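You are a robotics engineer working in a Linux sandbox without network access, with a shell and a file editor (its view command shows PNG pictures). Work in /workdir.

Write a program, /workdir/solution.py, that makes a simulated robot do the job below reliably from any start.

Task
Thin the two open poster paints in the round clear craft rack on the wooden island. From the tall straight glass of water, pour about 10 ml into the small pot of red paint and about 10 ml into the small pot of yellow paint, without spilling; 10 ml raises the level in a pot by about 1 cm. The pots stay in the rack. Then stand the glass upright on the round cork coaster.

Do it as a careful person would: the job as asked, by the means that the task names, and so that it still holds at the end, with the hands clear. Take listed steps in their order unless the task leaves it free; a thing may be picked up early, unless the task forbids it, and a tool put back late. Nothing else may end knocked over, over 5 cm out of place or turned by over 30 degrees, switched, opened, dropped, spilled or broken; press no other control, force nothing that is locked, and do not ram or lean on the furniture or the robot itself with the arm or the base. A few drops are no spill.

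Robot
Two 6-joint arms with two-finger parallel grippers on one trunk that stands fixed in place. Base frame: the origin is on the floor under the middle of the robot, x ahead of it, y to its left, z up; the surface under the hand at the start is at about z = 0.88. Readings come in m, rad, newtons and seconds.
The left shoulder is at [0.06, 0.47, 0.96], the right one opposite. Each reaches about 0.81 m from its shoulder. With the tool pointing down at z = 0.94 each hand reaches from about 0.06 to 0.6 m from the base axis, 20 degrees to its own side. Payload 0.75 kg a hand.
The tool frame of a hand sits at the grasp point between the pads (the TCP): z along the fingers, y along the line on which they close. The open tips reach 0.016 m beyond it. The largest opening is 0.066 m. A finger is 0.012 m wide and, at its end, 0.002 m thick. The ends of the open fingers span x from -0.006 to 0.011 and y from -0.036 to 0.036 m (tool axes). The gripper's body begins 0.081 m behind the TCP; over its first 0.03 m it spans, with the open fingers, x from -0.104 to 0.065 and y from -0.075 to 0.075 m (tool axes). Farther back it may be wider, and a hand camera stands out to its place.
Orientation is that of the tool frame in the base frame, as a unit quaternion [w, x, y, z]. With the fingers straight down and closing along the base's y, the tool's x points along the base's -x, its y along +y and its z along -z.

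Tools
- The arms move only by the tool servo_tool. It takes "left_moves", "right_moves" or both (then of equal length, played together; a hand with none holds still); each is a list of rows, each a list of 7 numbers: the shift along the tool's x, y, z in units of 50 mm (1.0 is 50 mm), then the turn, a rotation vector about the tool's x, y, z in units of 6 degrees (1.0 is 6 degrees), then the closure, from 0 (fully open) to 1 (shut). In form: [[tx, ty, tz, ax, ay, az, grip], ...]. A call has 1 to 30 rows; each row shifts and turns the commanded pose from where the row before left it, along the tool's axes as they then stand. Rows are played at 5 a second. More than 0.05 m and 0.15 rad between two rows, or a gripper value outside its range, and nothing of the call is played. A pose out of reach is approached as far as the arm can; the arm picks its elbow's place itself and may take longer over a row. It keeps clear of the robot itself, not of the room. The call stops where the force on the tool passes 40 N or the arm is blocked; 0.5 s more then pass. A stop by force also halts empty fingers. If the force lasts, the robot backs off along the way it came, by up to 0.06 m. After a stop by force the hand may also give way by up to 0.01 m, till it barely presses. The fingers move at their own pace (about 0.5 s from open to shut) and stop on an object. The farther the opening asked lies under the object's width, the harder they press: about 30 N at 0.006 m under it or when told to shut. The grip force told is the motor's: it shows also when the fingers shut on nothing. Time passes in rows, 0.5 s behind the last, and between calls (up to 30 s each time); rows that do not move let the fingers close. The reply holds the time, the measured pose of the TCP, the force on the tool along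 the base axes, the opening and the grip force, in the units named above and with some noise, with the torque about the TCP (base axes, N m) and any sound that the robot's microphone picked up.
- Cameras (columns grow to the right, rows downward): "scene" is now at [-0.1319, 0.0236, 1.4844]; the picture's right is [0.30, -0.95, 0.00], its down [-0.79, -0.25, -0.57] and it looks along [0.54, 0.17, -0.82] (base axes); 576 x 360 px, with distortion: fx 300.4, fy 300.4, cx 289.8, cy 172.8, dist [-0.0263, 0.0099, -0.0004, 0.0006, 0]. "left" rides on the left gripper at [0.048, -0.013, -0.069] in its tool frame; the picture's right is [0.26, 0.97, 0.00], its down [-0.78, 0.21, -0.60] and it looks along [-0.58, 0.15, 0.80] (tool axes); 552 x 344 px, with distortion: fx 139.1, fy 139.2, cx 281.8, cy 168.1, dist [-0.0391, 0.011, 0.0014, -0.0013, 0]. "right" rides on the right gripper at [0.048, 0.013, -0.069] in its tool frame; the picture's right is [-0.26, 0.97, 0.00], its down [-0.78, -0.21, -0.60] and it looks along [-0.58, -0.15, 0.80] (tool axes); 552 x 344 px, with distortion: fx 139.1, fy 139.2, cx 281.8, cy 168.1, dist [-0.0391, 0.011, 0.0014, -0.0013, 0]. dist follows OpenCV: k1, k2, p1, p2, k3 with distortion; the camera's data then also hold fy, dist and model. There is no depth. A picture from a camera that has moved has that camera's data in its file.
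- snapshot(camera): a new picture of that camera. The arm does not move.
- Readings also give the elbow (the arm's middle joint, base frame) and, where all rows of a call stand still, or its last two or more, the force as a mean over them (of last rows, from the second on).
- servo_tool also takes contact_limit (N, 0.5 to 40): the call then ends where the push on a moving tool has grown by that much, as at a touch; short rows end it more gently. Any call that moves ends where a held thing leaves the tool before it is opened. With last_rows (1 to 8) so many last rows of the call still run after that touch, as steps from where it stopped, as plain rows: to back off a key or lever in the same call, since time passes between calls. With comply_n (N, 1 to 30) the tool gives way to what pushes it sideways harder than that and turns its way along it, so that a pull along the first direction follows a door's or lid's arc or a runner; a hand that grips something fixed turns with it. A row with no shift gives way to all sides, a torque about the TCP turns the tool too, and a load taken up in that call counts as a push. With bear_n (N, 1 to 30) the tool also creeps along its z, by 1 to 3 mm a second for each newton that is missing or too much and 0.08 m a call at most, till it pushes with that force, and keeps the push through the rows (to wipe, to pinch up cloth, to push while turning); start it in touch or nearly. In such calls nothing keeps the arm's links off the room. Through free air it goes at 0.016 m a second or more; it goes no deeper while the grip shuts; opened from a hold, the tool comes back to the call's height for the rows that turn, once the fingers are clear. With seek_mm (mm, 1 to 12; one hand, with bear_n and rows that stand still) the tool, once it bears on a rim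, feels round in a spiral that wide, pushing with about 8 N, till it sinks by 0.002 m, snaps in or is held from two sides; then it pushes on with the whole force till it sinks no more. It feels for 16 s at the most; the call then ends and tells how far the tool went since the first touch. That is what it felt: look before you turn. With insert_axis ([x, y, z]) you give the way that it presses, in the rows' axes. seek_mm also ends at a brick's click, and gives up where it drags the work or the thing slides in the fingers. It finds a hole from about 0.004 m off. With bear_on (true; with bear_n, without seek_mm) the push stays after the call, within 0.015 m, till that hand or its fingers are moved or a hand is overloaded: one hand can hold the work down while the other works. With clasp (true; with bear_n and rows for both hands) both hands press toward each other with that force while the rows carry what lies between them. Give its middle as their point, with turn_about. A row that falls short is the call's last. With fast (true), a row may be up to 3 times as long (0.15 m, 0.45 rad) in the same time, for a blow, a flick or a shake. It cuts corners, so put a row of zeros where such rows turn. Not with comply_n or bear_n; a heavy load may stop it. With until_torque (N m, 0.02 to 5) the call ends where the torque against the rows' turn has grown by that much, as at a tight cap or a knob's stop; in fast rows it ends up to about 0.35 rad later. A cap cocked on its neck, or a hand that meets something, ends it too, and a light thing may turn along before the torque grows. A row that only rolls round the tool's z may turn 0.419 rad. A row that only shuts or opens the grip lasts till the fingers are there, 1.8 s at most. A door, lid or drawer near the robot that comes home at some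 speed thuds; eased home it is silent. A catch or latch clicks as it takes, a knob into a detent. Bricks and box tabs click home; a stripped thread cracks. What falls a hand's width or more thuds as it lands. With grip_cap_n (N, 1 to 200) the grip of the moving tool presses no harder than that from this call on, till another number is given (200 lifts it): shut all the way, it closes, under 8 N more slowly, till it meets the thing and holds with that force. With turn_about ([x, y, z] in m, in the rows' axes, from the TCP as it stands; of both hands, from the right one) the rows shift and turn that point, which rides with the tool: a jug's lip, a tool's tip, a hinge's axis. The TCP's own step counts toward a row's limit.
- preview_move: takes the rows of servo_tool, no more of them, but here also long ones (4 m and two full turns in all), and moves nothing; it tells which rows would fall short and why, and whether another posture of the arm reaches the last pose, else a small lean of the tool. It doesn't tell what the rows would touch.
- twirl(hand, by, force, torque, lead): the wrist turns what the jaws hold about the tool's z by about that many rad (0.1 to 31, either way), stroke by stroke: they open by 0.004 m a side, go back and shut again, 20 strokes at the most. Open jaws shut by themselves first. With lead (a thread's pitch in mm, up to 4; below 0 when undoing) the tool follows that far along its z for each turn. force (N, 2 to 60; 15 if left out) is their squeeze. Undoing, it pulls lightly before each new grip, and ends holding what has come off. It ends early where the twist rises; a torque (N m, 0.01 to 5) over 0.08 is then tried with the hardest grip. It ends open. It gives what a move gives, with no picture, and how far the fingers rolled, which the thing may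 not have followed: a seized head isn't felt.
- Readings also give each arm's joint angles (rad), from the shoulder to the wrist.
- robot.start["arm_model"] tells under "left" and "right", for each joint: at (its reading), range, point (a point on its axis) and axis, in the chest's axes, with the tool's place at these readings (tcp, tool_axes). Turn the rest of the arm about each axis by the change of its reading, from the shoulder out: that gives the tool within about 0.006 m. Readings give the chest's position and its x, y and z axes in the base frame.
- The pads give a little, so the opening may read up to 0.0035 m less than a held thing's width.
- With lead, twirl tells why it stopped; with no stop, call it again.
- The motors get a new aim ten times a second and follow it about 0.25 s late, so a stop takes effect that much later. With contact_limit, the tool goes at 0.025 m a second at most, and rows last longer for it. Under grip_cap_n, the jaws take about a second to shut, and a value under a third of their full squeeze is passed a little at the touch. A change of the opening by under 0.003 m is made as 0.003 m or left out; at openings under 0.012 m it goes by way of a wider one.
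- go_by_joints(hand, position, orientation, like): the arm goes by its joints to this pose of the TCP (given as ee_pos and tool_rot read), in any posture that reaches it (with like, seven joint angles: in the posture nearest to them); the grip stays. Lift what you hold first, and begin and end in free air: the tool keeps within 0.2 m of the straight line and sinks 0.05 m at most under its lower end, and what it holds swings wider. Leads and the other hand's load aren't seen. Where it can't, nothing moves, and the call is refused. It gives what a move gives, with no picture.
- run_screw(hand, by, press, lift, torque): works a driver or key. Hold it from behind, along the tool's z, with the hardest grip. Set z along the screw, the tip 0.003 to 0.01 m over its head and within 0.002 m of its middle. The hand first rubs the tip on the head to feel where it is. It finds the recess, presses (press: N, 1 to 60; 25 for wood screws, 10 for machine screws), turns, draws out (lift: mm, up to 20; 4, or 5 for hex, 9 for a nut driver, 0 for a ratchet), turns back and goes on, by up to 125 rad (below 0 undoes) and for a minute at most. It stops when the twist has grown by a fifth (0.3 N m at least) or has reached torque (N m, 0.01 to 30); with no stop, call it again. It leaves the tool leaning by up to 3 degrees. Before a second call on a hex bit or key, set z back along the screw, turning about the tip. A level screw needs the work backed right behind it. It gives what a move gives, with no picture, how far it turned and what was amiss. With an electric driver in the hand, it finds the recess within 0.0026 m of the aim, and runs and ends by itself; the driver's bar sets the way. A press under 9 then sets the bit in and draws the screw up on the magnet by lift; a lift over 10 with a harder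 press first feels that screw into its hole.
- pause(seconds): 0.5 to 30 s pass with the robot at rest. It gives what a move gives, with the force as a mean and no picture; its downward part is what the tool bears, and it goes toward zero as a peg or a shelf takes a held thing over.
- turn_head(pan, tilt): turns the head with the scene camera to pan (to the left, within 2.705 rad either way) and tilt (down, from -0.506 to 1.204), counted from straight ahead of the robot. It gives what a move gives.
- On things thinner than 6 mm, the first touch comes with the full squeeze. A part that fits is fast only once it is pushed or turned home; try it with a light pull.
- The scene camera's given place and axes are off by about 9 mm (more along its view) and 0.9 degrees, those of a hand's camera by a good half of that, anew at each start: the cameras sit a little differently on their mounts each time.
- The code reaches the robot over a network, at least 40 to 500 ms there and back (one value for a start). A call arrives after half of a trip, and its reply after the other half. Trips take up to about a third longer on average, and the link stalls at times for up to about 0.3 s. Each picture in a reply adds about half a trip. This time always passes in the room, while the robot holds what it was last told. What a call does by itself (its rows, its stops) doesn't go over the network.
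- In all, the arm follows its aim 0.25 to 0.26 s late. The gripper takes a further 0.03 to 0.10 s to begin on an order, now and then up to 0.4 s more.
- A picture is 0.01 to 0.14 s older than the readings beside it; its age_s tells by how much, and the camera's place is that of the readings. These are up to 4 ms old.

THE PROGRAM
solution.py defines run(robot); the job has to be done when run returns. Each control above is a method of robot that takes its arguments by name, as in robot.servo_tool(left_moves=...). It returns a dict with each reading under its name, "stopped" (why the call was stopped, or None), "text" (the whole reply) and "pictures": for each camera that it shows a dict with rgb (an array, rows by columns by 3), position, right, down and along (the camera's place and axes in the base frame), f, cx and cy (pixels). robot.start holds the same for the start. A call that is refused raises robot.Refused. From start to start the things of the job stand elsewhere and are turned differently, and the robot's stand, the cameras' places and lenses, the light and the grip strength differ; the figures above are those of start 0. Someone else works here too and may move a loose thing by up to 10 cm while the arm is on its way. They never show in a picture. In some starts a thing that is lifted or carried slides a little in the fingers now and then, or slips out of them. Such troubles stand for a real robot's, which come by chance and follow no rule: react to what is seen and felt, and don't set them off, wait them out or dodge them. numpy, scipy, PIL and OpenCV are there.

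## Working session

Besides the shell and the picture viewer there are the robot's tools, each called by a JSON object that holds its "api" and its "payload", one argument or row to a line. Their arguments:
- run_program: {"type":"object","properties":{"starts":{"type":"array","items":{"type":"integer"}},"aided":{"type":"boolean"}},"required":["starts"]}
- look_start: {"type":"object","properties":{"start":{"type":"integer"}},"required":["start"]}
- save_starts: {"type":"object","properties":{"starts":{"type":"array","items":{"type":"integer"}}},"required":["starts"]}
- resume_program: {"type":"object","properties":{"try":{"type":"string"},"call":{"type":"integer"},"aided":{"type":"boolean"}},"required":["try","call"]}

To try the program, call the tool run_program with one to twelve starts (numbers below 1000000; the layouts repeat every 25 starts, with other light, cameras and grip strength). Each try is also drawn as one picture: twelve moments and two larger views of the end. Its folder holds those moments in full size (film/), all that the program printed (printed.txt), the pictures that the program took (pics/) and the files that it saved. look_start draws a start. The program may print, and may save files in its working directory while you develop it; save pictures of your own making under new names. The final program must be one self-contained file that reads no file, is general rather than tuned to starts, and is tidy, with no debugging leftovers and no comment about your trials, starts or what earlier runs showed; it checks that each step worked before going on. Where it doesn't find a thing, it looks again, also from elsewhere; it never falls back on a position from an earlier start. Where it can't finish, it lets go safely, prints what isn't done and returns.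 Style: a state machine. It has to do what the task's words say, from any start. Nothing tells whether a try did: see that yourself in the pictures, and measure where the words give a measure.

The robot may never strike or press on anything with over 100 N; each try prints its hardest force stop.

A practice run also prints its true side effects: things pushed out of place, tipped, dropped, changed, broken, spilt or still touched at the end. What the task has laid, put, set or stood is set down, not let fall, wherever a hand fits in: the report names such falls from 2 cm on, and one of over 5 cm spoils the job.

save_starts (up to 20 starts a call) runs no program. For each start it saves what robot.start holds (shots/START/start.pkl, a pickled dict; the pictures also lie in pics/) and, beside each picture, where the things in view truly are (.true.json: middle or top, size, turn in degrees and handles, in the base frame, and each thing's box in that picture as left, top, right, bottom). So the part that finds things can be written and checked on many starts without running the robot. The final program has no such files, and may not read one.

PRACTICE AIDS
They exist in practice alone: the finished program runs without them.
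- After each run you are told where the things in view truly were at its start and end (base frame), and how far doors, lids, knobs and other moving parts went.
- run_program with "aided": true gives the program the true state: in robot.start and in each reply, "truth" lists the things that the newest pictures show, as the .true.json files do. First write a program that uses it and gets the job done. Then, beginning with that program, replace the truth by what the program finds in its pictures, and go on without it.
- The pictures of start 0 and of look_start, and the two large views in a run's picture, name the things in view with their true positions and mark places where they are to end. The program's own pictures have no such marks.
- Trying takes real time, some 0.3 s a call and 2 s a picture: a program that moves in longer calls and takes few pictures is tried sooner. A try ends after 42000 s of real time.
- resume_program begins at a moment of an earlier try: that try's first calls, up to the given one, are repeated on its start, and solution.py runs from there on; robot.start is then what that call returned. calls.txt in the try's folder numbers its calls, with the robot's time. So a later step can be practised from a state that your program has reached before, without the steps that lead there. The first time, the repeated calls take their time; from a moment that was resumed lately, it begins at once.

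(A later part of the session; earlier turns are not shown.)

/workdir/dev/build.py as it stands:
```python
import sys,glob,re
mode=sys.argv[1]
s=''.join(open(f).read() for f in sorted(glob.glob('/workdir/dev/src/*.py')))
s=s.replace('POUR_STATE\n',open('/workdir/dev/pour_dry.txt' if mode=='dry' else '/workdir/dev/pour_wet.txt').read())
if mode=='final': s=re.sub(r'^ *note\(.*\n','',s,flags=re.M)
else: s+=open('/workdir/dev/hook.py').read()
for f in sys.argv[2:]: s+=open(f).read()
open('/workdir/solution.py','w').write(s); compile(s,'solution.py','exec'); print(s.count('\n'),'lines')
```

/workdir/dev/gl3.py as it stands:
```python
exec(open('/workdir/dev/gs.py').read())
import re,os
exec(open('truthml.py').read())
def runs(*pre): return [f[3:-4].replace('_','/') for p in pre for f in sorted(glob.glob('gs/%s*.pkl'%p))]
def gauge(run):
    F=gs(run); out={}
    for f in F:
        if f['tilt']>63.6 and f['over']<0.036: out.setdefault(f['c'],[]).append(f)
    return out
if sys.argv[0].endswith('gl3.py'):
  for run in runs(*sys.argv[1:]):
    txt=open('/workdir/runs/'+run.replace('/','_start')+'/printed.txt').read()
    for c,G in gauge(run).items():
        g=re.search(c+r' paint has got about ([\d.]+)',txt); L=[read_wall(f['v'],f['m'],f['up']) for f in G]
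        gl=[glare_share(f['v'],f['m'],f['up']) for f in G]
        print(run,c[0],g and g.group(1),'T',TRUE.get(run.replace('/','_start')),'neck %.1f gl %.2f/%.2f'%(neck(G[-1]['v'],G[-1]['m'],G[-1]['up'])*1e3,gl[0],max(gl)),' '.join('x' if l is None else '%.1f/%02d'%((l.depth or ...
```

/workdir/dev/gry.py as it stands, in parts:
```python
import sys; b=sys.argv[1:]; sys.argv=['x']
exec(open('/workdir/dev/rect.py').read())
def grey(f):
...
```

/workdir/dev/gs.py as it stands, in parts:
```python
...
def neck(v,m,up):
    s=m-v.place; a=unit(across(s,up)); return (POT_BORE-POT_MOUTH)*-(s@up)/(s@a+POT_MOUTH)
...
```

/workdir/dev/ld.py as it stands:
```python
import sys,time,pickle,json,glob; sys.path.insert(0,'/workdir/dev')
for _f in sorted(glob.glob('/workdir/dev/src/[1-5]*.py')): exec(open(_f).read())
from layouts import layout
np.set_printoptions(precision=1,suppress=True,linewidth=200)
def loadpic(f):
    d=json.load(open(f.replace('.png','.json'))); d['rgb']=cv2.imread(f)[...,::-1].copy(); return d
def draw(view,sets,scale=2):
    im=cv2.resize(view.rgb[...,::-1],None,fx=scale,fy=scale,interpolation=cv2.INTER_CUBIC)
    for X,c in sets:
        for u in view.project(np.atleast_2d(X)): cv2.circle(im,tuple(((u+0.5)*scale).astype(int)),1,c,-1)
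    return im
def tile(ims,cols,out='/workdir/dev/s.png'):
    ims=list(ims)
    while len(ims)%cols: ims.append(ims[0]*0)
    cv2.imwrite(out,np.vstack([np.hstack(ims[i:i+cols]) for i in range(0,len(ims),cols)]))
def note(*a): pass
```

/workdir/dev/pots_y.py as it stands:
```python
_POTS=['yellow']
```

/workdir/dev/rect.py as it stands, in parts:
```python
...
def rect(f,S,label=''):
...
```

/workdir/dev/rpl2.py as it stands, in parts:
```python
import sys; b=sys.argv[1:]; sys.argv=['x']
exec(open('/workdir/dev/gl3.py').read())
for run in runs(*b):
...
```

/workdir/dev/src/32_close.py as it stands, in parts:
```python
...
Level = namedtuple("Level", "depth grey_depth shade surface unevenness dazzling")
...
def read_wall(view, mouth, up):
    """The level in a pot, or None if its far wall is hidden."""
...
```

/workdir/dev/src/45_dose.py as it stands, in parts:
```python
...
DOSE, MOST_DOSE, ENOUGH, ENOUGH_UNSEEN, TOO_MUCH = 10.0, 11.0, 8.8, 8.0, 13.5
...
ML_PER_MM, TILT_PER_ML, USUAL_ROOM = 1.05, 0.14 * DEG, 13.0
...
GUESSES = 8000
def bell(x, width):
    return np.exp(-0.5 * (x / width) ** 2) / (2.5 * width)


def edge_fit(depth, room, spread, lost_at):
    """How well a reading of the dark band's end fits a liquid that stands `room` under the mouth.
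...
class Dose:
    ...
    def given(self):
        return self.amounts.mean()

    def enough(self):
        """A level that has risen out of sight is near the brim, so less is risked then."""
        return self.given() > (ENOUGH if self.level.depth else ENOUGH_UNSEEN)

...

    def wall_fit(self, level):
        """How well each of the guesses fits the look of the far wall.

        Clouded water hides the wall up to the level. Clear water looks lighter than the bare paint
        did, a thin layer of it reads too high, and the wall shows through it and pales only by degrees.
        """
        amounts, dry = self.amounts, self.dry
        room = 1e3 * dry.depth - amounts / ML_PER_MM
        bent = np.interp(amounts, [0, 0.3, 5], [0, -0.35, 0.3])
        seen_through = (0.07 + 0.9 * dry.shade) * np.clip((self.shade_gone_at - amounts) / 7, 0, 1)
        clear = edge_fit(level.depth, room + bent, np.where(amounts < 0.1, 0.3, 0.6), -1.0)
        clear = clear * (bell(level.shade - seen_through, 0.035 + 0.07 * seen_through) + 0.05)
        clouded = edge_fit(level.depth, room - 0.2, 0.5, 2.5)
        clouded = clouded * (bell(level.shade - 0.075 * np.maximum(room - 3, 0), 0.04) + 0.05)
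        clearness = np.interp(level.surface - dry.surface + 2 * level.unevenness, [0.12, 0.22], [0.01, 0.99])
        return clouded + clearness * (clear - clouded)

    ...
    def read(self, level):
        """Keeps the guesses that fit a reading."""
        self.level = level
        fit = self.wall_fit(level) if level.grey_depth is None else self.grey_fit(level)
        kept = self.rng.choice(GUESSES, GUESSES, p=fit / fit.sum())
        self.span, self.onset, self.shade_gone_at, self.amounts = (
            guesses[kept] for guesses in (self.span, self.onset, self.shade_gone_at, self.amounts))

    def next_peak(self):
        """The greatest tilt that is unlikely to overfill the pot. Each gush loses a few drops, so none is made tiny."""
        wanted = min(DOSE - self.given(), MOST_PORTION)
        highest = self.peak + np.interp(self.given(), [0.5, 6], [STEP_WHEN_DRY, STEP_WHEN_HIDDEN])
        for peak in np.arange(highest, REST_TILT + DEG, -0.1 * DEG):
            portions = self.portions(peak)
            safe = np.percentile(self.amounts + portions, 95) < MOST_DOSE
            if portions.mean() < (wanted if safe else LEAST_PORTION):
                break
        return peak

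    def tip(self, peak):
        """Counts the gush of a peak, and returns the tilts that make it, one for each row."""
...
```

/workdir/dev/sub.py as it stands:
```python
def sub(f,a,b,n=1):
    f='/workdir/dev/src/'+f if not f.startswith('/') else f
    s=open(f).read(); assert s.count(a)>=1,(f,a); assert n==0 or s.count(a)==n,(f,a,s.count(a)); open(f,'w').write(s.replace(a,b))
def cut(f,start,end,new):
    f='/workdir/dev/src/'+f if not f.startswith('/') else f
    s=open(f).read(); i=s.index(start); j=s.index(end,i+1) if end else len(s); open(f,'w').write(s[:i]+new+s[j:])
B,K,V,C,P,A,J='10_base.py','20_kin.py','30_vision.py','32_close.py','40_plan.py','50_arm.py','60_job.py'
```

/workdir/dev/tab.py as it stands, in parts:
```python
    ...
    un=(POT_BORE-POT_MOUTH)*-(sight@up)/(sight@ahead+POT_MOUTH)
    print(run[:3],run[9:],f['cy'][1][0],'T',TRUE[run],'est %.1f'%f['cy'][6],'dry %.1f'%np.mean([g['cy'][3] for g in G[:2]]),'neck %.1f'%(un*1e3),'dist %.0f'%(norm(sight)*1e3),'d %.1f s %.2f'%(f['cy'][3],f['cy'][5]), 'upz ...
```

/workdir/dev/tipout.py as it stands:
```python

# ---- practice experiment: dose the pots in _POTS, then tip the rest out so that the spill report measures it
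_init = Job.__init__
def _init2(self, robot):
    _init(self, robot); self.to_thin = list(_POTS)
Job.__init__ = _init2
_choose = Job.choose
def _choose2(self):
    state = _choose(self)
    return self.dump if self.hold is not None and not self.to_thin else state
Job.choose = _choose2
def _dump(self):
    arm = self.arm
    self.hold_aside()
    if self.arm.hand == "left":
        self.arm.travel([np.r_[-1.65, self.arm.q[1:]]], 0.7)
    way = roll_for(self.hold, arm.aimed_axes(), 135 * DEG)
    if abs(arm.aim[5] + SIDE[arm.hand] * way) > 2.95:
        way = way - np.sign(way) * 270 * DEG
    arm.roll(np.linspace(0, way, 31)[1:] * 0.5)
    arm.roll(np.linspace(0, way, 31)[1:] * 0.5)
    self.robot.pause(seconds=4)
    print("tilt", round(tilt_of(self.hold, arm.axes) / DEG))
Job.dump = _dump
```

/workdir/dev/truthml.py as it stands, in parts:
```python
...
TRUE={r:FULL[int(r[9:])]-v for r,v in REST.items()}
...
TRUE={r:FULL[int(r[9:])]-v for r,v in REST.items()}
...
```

View /workdir/dev/s.png

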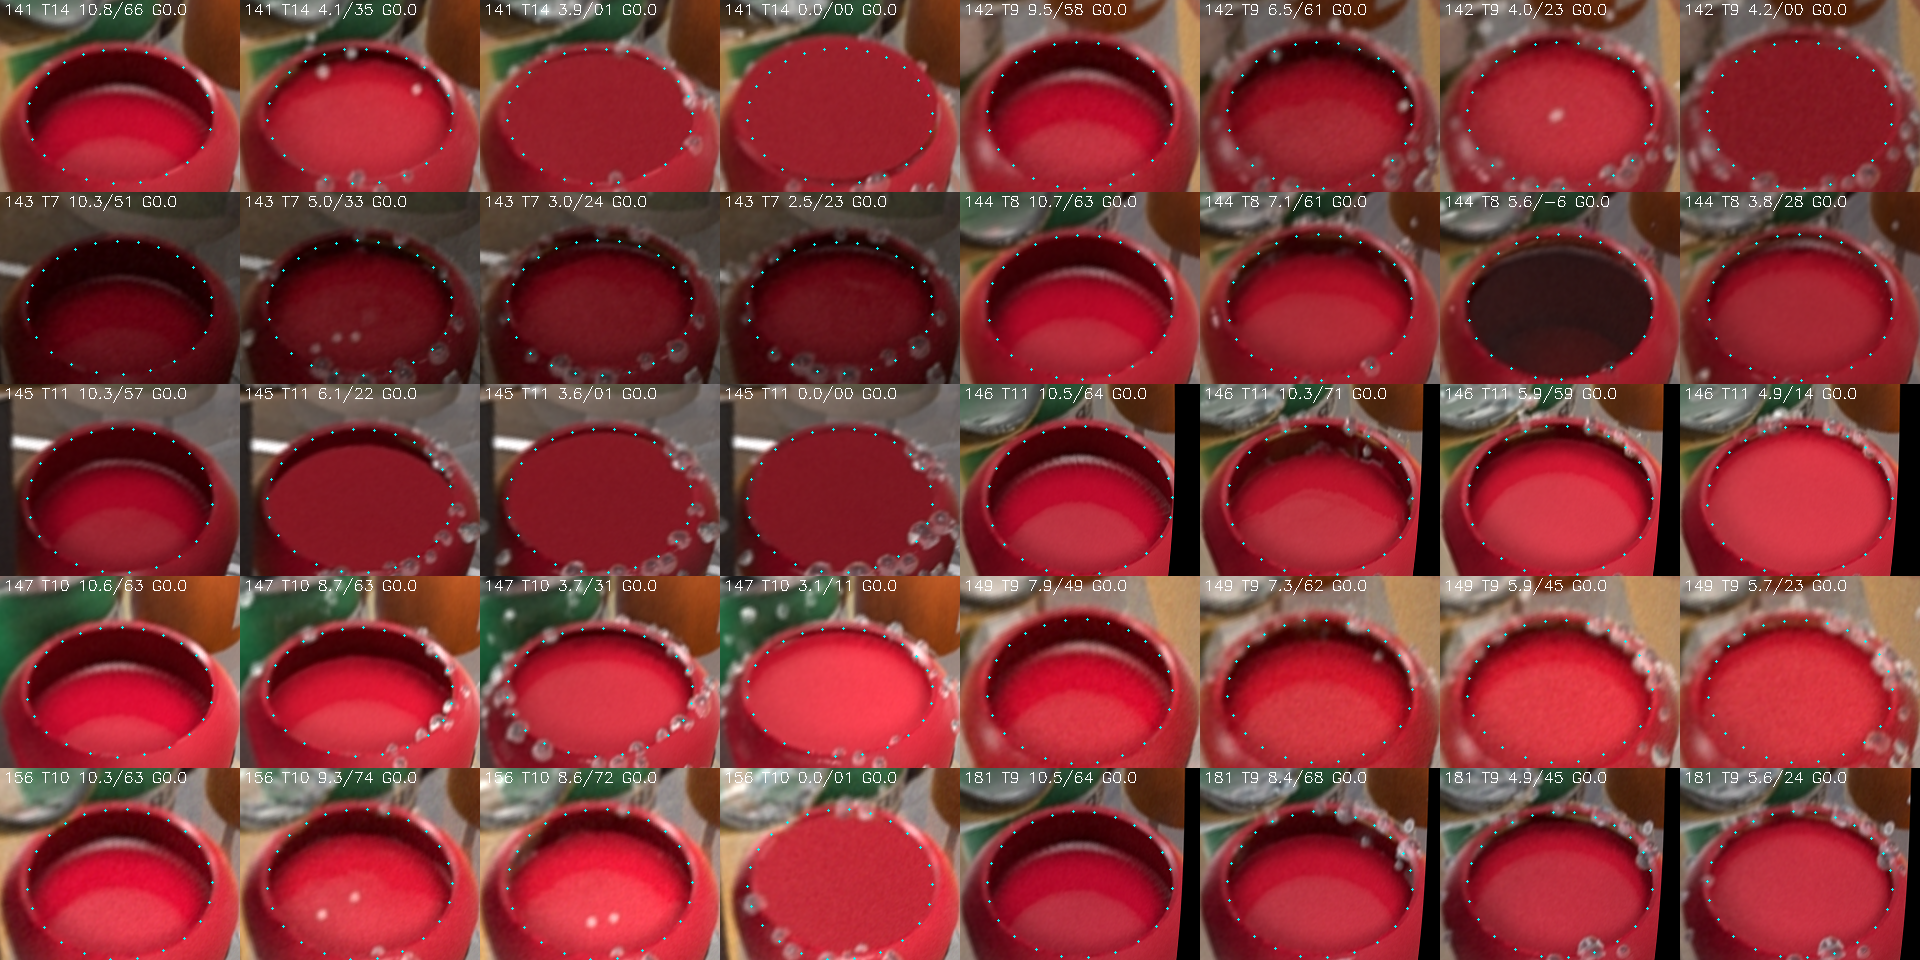

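```bash
cd /workdir/dev; cat > tt.py <<'E'
import sys; b=sys.argv[1:]; sys.argv=['x']
exec(open('/workdir/dev/rect.py').read())
rows=[]
for run in runs('030','031','032','033','069','070','071'):
    T=TRUE.get(run.replace('/','_start'))
    if T is None: continue
    for c,G in gauge(run).items():
        top=np.median([f['tilt'] for f in G[-3:]]); G=[f for f in G if f['tilt']>top-2.5]
        L=[(l,f) for l,f in ((read_wall(f['v'],f['m'],f['up']),f) for f in G) if l]
        if not L: continue
        d=L[0][0]
        def s(l):
            k='G' if l.grey_depth is not None else 'o' if l.surface-d.surface+2*l.unevenness<0.17 else '-'
            return '%s%.1f/%02d'%(k,1e3*(l.grey_depth if k=='G' else l.depth or 0),100*l.shade)
        rows.append((c,T,run,'dry %.1f/%02d'%(1e3*(d.depth or 0),100*d.shade),'neck %.1f'%(neck(G[-1]['v'],G[-1]['m'],G[-1]['up'])*1e3),' '.join('%9s'%s(l) for l,f in L[-5:]),L[-1][1],s(L[-1][0])))
rows.sort(key=lambda r:r[:3])
for r in rows: print(*r[:6])
tile([rect(r[6],240,'%s T%d %s'%(r[2],r[1],r[7])) for r in rows],8)
E
python tt.py
```

```text
red 7 030/145 dry 8.4/60 neck 3.0   -9.4/73   -9.4/74   -7.9/75   o0.0/01   o0.0/00
red 7 033/181 dry 10.3/62 neck 2.9   -6.9/69   -5.7/56   -5.8/47   -6.5/33   -5.9/34
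red 7 069/143 dry 10.3/51 neck 2.1   -9.3/49   -6.6/42   -5.0/33   -3.0/24   -2.5/23
red 8 069/144 dry 10.7/63 neck 2.7   -9.6/68   -9.5/62   -7.1/61   o5.6/-6   -3.8/28
red 9 030/144 dry 10.6/63 neck 2.9  -10.9/62   -8.1/71   o4.2/12   o0.0/04   o0.0/01
red 9 032/146 dry 10.4/63 neck 2.9  -10.4/64  -10.2/82   -8.7/81   -4.8/57   -4.2/36
red 9 032/149 dry 9.8/61 neck 3.0   -8.8/71   -5.5/54   -6.1/33   -6.3/30   o0.0/00
red 9 033/143 dry 10.8/58 neck 2.6   -9.7/62   -6.2/52   -5.6/41   o0.0/01   o0.0/00
red 9 069/142 dry 9.5/58 neck 2.8   -9.4/56   -9.9/58   -6.5/61   -4.0/23   o4.2/00
red 9 069/149 dry 7.9/49 neck 2.6   -8.0/50   -7.8/66   -7.3/62   -5.9/45   -5.7/23
red 9 069/181 dry 10.5/64 neck 2.6  -10.5/64  -10.4/74   -8.4/68   -4.9/45   -5.6/24
red 10 033/155 dry 10.4/62 neck 2.9   -8.3/69   -5.7/55   -5.0/46   -3.1/31   -5.0/13
red 10 069/147 dry 10.6/63 neck 2.0  -10.6/64  -10.4/73   -8.7/63   -3.7/31   -3.1/11
red 10 069/156 dry 10.3/63 neck 2.8  -10.4/63  -10.5/63   -9.3/74   -8.6/72   o0.0/01
red 11 032/141 dry 10.8/64 neck 2.3   -9.2/66   -7.0/56   -5.4/47   -5.9/27   -3.8/14
red 11 032/142 dry 10.2/64 neck 2.6   -8.9/63   o6.4/35   o4.3/16   o3.3/03   o0.0/00
red 11 032/152 dry 10.2/65 neck 3.2   -7.8/76   -5.6/62   -4.9/46   -4.9/23   -4.9/10
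red 11 069/145 dry 10.3/57 neck 2.5  -10.7/56   -9.7/64   o6.1/22   o3.6/01   o0.0/00
red 11 069/146 dry 10.5/64 neck 2.7  -10.4/63  -10.4/64  -10.3/71   -5.9/59   -4.9/14
red 12 032/147 dry 10.5/64 neck 2.4  -10.2/62   -9.6/67   -4.7/45   -3.9/08   -0.0/01
red 12 033/144 dry 9.7/61 neck 2.6   -7.6/62   -6.9/66   -4.7/52   -4.1/20   -0.0/00
red 12 033/145 dry 9.8/71 neck 3.2   G4.0/15   G2.2/10  G-0.8/02   o0.0/00   o0.0/00
red 12 033/156 dry 10.2/63 neck 2.8  -10.2/60   -9.7/72   -8.9/74   o3.9/03   o0.0/00
red 14 069/141 dry 10.8/66 neck 2.3   -9.4/69   -4.7/44   -4.1/35   o3.9/01   o0.0/00
yellow 6 032/155 dry 12.3/93 neck 2.9  -10.8/92  -10.9/91   -9.2/92   -8.1/86   -6.6/76
yellow 7 032/156 dry 11.7/76 neck 2.7   -8.6/71   -8.7/69   -6.6/55   -6.1/49   -7.1/42
yellow 8 032/143 dry 12.1/74 neck 2.6  -12.3/71   -8.2/67   -7.1/60   o5.5/19   o4.3/09
yellow 8 032/181 dry 11.0/80 neck 2.9   -9.2/76   o7.4/34   o6.0/23   o5.1/12   o3.8/03
yellow 8 033/146 dry 11.7/71 neck 2.3   -7.0/58   -6.8/53   -6.1/48   -3.9/38   G5.2/07
yellow 8 033/147 dry 11.2/73 neck 2.6   -4.1/39   -4.0/31   -3.9/31   -4.1/31   -4.1/25
yellow 8 033/149 dry 10.6/48 neck 2.6  -10.5/49  -10.3/47   -7.5/39   -5.1/27   -4.5/22
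yellow 10 032/145 dry 11.8/75 neck 2.5   -9.1/70   -7.9/65   -6.5/52   -4.9/30   G2.8/01
yellow 11 033/141 dry 11.0/79 neck 3.0   -7.3/69   -6.6/60   -6.1/58   G2.0/04   G1.0/03
yellow 11 033/142 dry 11.9/78 neck 2.9   -9.3/73   -7.6/63   -6.5/48   -6.4/38   -4.4/16
yellow 12 032/144 dry 11.8/89 neck 2.8  -11.8/90  -11.3/87   -7.4/74   -5.8/38   -0.0/00
yellow 13 033/152 dry 11.9/69 neck 2.2   -9.3/64   -7.8/59   -6.5/47   -5.5/36   G1.6/00
yellow 14 031/181 dry 11.0/77 neck 2.8   -3.6/34   -3.7/33   -3.9/36   o0.0/00   o0.0/00
```

View /workdir/dev/s.png

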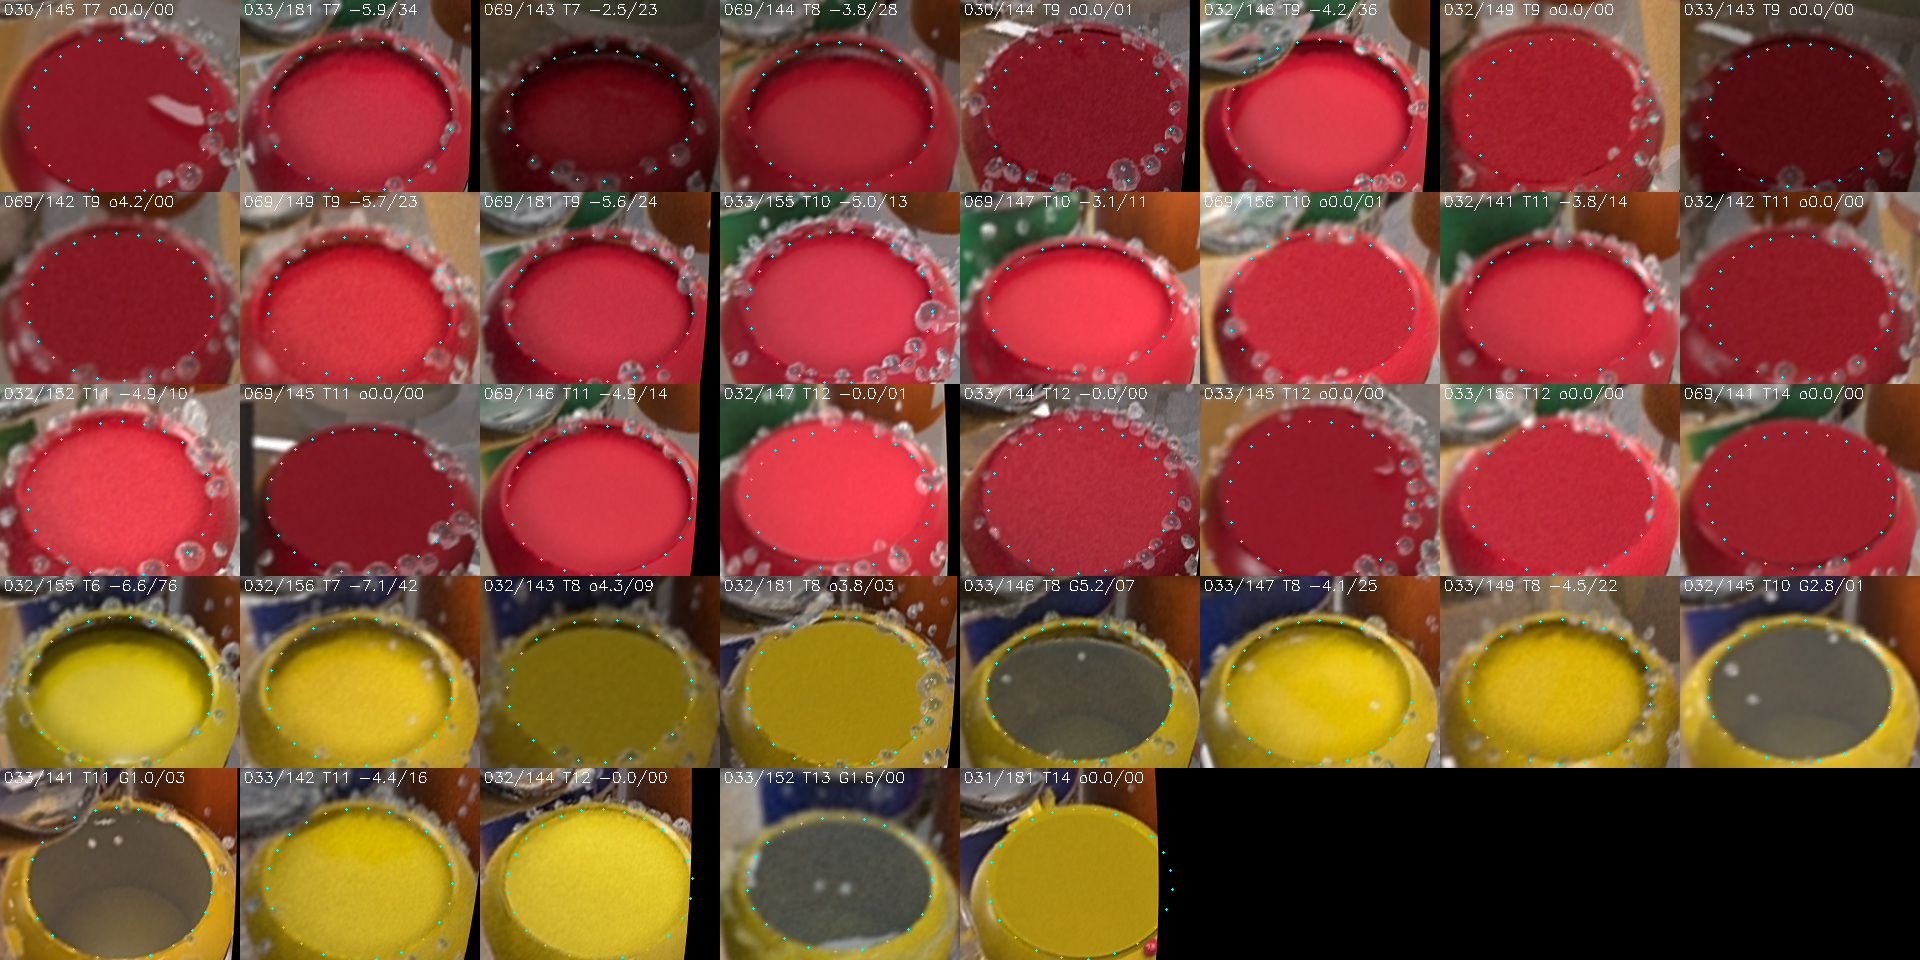

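```bash
cd /workdir/dev; cp src/45_dose.py dose_069.txt; python - <<'E'
exec(open('sub.py').read())
D='/workdir/dev/src/45_dose.py'
cut(D,'    def wall_fit(self, level):','    def next_peak(self):','''    def clear_fit(self, level):
        """How well the guesses fit clear water: a thin layer reads too high, and the wall pales only by degrees."""
        amounts, dry = self.amounts, self.dry
        room = 1e3 * dry.depth - amounts / ML_PER_MM + np.interp(amounts, [0, 0.3, 5], [0, -0.35, 0.3])
        shade = (0.07 + 0.9 * dry.shade) * np.clip((self.shade_gone_at - amounts) / 7.8, 0, 1)
        return (edge_fit(level.depth, room, np.where(amounts < 0.1, 0.3, 0.6), -1.0)
                * (bell(level.shade - shade, 0.035 + 0.07 * shade) + 0.05))

    def clouded_fit(self, level):
        """How well the guesses fit water that hides the wall up to its level, grey or in the paint's colour."""
        room = (1e3 * self.dry.depth + USUAL_ROOM) / 2 - self.amounts / ML_PER_MM
        if level.grey_depth is not None:
            return bell(1e3 * level.grey_depth - room, np.interp(room, [3, 6], [1.1, 0.8])) + 0.003
        shade = 0.08 * np.maximum(room - 4, 0)
        return edge_fit(level.depth, room - 0.7, 0.6, 2.9) * (bell(level.shade - shade, 0.04) + 0.05)

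    def read(self, level):
        """Keeps the guesses that fit a reading. Clear water looks lighter or less even than the bare paint did."""
        self.level, fit = level, self.clouded_fit(level)
        if level.grey_depth is None:
            clearness = np.interp(level.surface - self.dry.surface + 2 * level.unevenness, [0.12, 0.22], [0.01, 0.99])
            fit = fit + clearness * (self.clear_fit(level) - fit)
        kept = self.rng.choice(GUESSES, GUESSES, p=fit / fit.sum())
        self.span, self.onset, self.shade_gone_at, self.amounts = (
            guesses[kept] for guesses in (self.span, self.onset, self.shade_gone_at, self.amounts))

''')
sub(D,'''        return self.given() > (ENOUGH if self.level.depth else ENOUGH_UNSEEN)''','''        in_sight = self.level.grey_depth is not None or self.level.depth and self.level.shade > 0.025
        return self.given() > (ENOUGH if in_sight else ENOUGH_UNSEEN)''')
E
cat > lv.py <<'E'
# cache levels
import sys; sys.argv=['x']
exec(open('/workdir/dev/gl3.py').read())
out=[]
for run in runs('0'):
    for c,G in gauge(run).items():
        top=np.median([f['tilt'] for f in G[-3:]]); G=[f for f in G if f['tilt']>top-2.5]
        L=[l for l in (read_wall(f['v'],f['m'],f['up']) for f in G) if l and not l.dazzling]
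        if not L or (L[0].depth or 0)<0.008: continue
        out.append((run,c,TRUE.get(run.replace('/','_start')),[tuple(l) for l in L]))
pickle.dump(out,open('lv.pkl','wb'))
E
python lv.py
cat > cmpd.py <<'E'
exec(open('/workdir/dev/ld.py').read())
def load(f):
    g=dict(globals()); exec(open(f).read(),g); return g['Dose']
Ds=[load('src_068/45_dose.py'),load('dose_069.txt'),load('src/45_dose.py')]
E=[];early=0;late=0;n=0;dryc=[]
for run,c,T,L in pickle.load(open('lv.pkl','rb')):
    L=[Level(*l) for l in L]; ds=[D(L[0]) for D in Ds]; tr=[]
    dryc.append(2*L[0].unevenness)
    for d in ds: d.read(L[0])
    for l in L[1:]:
        pk=ds[1 if run>='069' else 0].next_peak()
        for d in ds: d.tip(pk); d.read(l)
        tr.append([(d.given(),d.enough()) for d in ds])
    if not tr: continue
    if T: E.append([d.given()-T for d in ds]); print(run,c[0],T,' | '.join(' '.join('%.1f%s'%(t[i][0],'*' if t[i][1] else ' ') for t in tr[-3:]) for i in range(3)))
    elif run>='058':
        n+=1; f=[next((k for k,t in enumerate(tr) if t[i][1]),len(tr)) for i in (0,2)]; early+=f[1]<f[0]; late+=f[1]>f[0]
E=np.array(E); print(E.mean(0),np.round(E.std(0),2).tolist(),np.round(np.abs(E).mean(0),2).tolist(),n,early,late); print(np.sort(dryc)[:30]*100)
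E
python cmpd.py
```

```text
030/144 r 9 6.2  9.5* 10.4* | 6.2  9.5* 10.4* | 6.7  10.0* 10.9*
030/145 r 7 0.4  8.2* 9.3* | 0.4  8.2* 9.3* | 0.4  9.6* 10.7*
031/181 y 14 8.6  10.1* 11.1* | 8.6  9.9* 10.9* | 8.7  10.2* 11.2*
032/141 r 11 6.4  8.7  9.8* | 6.4  8.7  9.9* | 6.2  8.4  9.6*
032/142 r 11 5.6  7.7  9.1* | 5.6  7.7  9.1* | 6.3  8.6  10.0*
032/143 y 8 5.9  7.1  8.4  | 5.9  7.0  8.4  | 5.7  6.8  8.0 
032/144 y 12 4.5  8.0  12.4* | 4.5  8.0  11.9* | 4.4  7.7  11.5*
032/145 y 10 6.6  8.8  10.1* | 6.7  8.6  9.7* | 6.2  8.1  9.2*
032/146 r 9 1.2  5.7  8.0  | 1.2  5.7  8.0  | 1.2  5.5  7.7 
032/147 r 12 6.5  10.1* 12.7* | 6.6  10.2* 12.8* | 6.3  10.0* 12.8*
032/149 r 9 7.8  8.5  9.4* | 7.8  8.6  9.4* | 7.4  8.2  9.4*
032/152 r 11 7.0  9.2* 10.4* | 7.1  9.3* 10.5* | 6.8  9.0* 10.4*
032/155 y 6 3.6  5.0  6.6  | 3.6  5.0  6.5  | 3.6  4.9  6.4 
032/156 y 7 6.2  7.3  8.1  | 6.2  7.2  7.9  | 6.0  6.9  7.8 
032/181 y 8 5.3  6.9  8.4  | 5.3  6.9  8.5  | 5.7  7.1  8.7 
033/141 y 11 6.7  8.0  9.6* | 7.0  9.8* 11.3* | 6.2  9.4* 11.1*
033/142 y 11 6.9  8.0  9.7* | 6.9  7.9  9.6* | 6.6  7.6  9.5*
033/143 r 9 6.9  9.6* 10.5* | 6.9  9.6* 10.5* | 6.6  9.5* 10.5*
033/144 r 12 6.3  9.6* 11.8* | 5.7  8.8  11.0* | 5.5  8.7  11.3*
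033/145 r 12 8.9* 9.8* 10.6* | 12.8* 13.7* 14.6* | 12.7* 13.6* 14.5*
033/146 y 8 6.9  8.2  8.6  | 6.9  8.1  8.6  | 6.6  8.1  8.6 
033/147 y 8 8.7  8.6  8.9* | 8.6  8.6  8.8* | 8.6  8.6  8.9*
033/149 y 8 3.2  7.1  8.2  | 3.1  7.1  8.2  | 3.2  6.6  7.7 
033/152 y 13 6.6  8.0  10.1* | 6.8  8.1  10.5* | 6.3  7.6  9.8*
033/155 r 10 7.0  8.4  9.9* | 7.0  8.5  10.0* | 6.7  8.2  9.8*
033/156 r 12 1.3  6.9  9.2* | 1.4  6.9  9.1* | 1.3  7.5  9.7*
033/181 r 7 7.0  8.4  8.6  | 7.1  8.5  8.7  | 6.7  8.1  8.2 
069/141 r 14 8.1  8.7  9.8* | 8.1  8.7  9.9* | 7.9  8.5* 9.7*
069/142 r 9 2.7  8.3  8.6  | 2.7  8.4  8.8  | 2.7  8.1  8.4*
069/143 r 7 6.8  8.3  8.7  | 6.9  8.3  8.7  | 6.6  8.1  8.5 
069/144 r 8 4.0  8.1  8.9* | 4.0  8.1  9.0* | 3.9  8.1* 8.8 
069/145 r 11 4.3  7.3  9.4* | 4.3  7.3  9.4* | 5.0  7.9  10.0*
069/146 r 11 0.0  3.8  9.6* | 0.1  4.0  9.5* | 0.1  3.7  9.5*
069/147 r 10 1.5  7.9  9.8* | 1.5  7.8  9.9* | 1.5  7.6  9.7*
069/156 r 10 0.7  2.0  9.2* | 0.7  2.0  9.2* | 0.7  2.0  9.7*
069/181 r 9 1.7  6.3  8.9* | 1.7  6.3  8.8* | 1.6  6.1  8.7 
[-0.3 -0.2 -0.2] [1.46, 1.49, 1.54] [1.16, 1.16, 1.19] 68 14 5
[56.3 59.2 61.5 61.6 61.8 66.6 68.3 68.4 68.6 69.  70.7 71.3 71.5 72.1 73.2 75.  75.4 76.1 76.4 76.6 79.1 79.9 80.  81.2 83.4 83.5 85.4 86.1 86.2 89.6]
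```

```bash
cd /workdir/dev; python - <<'E'
exec(open('sub.py').read())
D='/workdir/dev/src/45_dose.py'
sub(D,'/ 7.8, 0, 1)','/ 7.3, 0, 1)')
sub(D,'self.level.depth and self.level.shade > 0.025','self.level.depth and abs(self.level.shade) > 0.025')
E
python cmpd.py | tail -12; python build.py wet tipout.py pots_y.py
```

```text
033/181 r 7 7.0  8.4  8.6  | 7.1  8.5  8.7  | 6.9  8.3  8.4 
069/141 r 14 8.1  8.7  9.8* | 8.1  8.7  9.9* | 8.0  8.6* 9.7*
069/142 r 9 2.7  8.3  8.6  | 2.7  8.4  8.8  | 2.7  8.2  8.4*
069/143 r 7 6.8  8.3  8.7  | 6.9  8.3  8.7  | 6.7  8.2  8.6 
069/144 r 8 4.0  8.1  8.9* | 4.0  8.1  9.0* | 4.0  8.2  8.9*
069/145 r 11 4.3  7.3  9.4* | 4.3  7.3  9.4* | 5.0  7.9  10.0*
069/146 r 11 0.0  3.8  9.6* | 0.1  4.0  9.5* | 0.1  3.9  9.7*
069/147 r 10 1.5  7.9  9.8* | 1.5  7.8  9.9* | 1.5  7.7  9.7*
069/156 r 10 0.7  2.0  9.2* | 0.7  2.0  9.2* | 0.7  2.0  9.7*
069/181 r 9 1.7  6.3  8.9* | 1.7  6.3  8.8* | 1.7  6.3  8.8*
[-0.3 -0.2 -0.1] [1.46, 1.49, 1.52] [1.16, 1.16, 1.15] 68 14 4
[56.3 59.2 61.5 61.6 61.8 66.6 68.3 68.4 68.6 69.  70.7 71.3 71.5 72.1 73.2 75.  75.4 76.1 76.4 76.6 79.1 79.9 80.  81.2 83.4 83.5 85.4 86.1 86.2 89.6]
1899 lines
```

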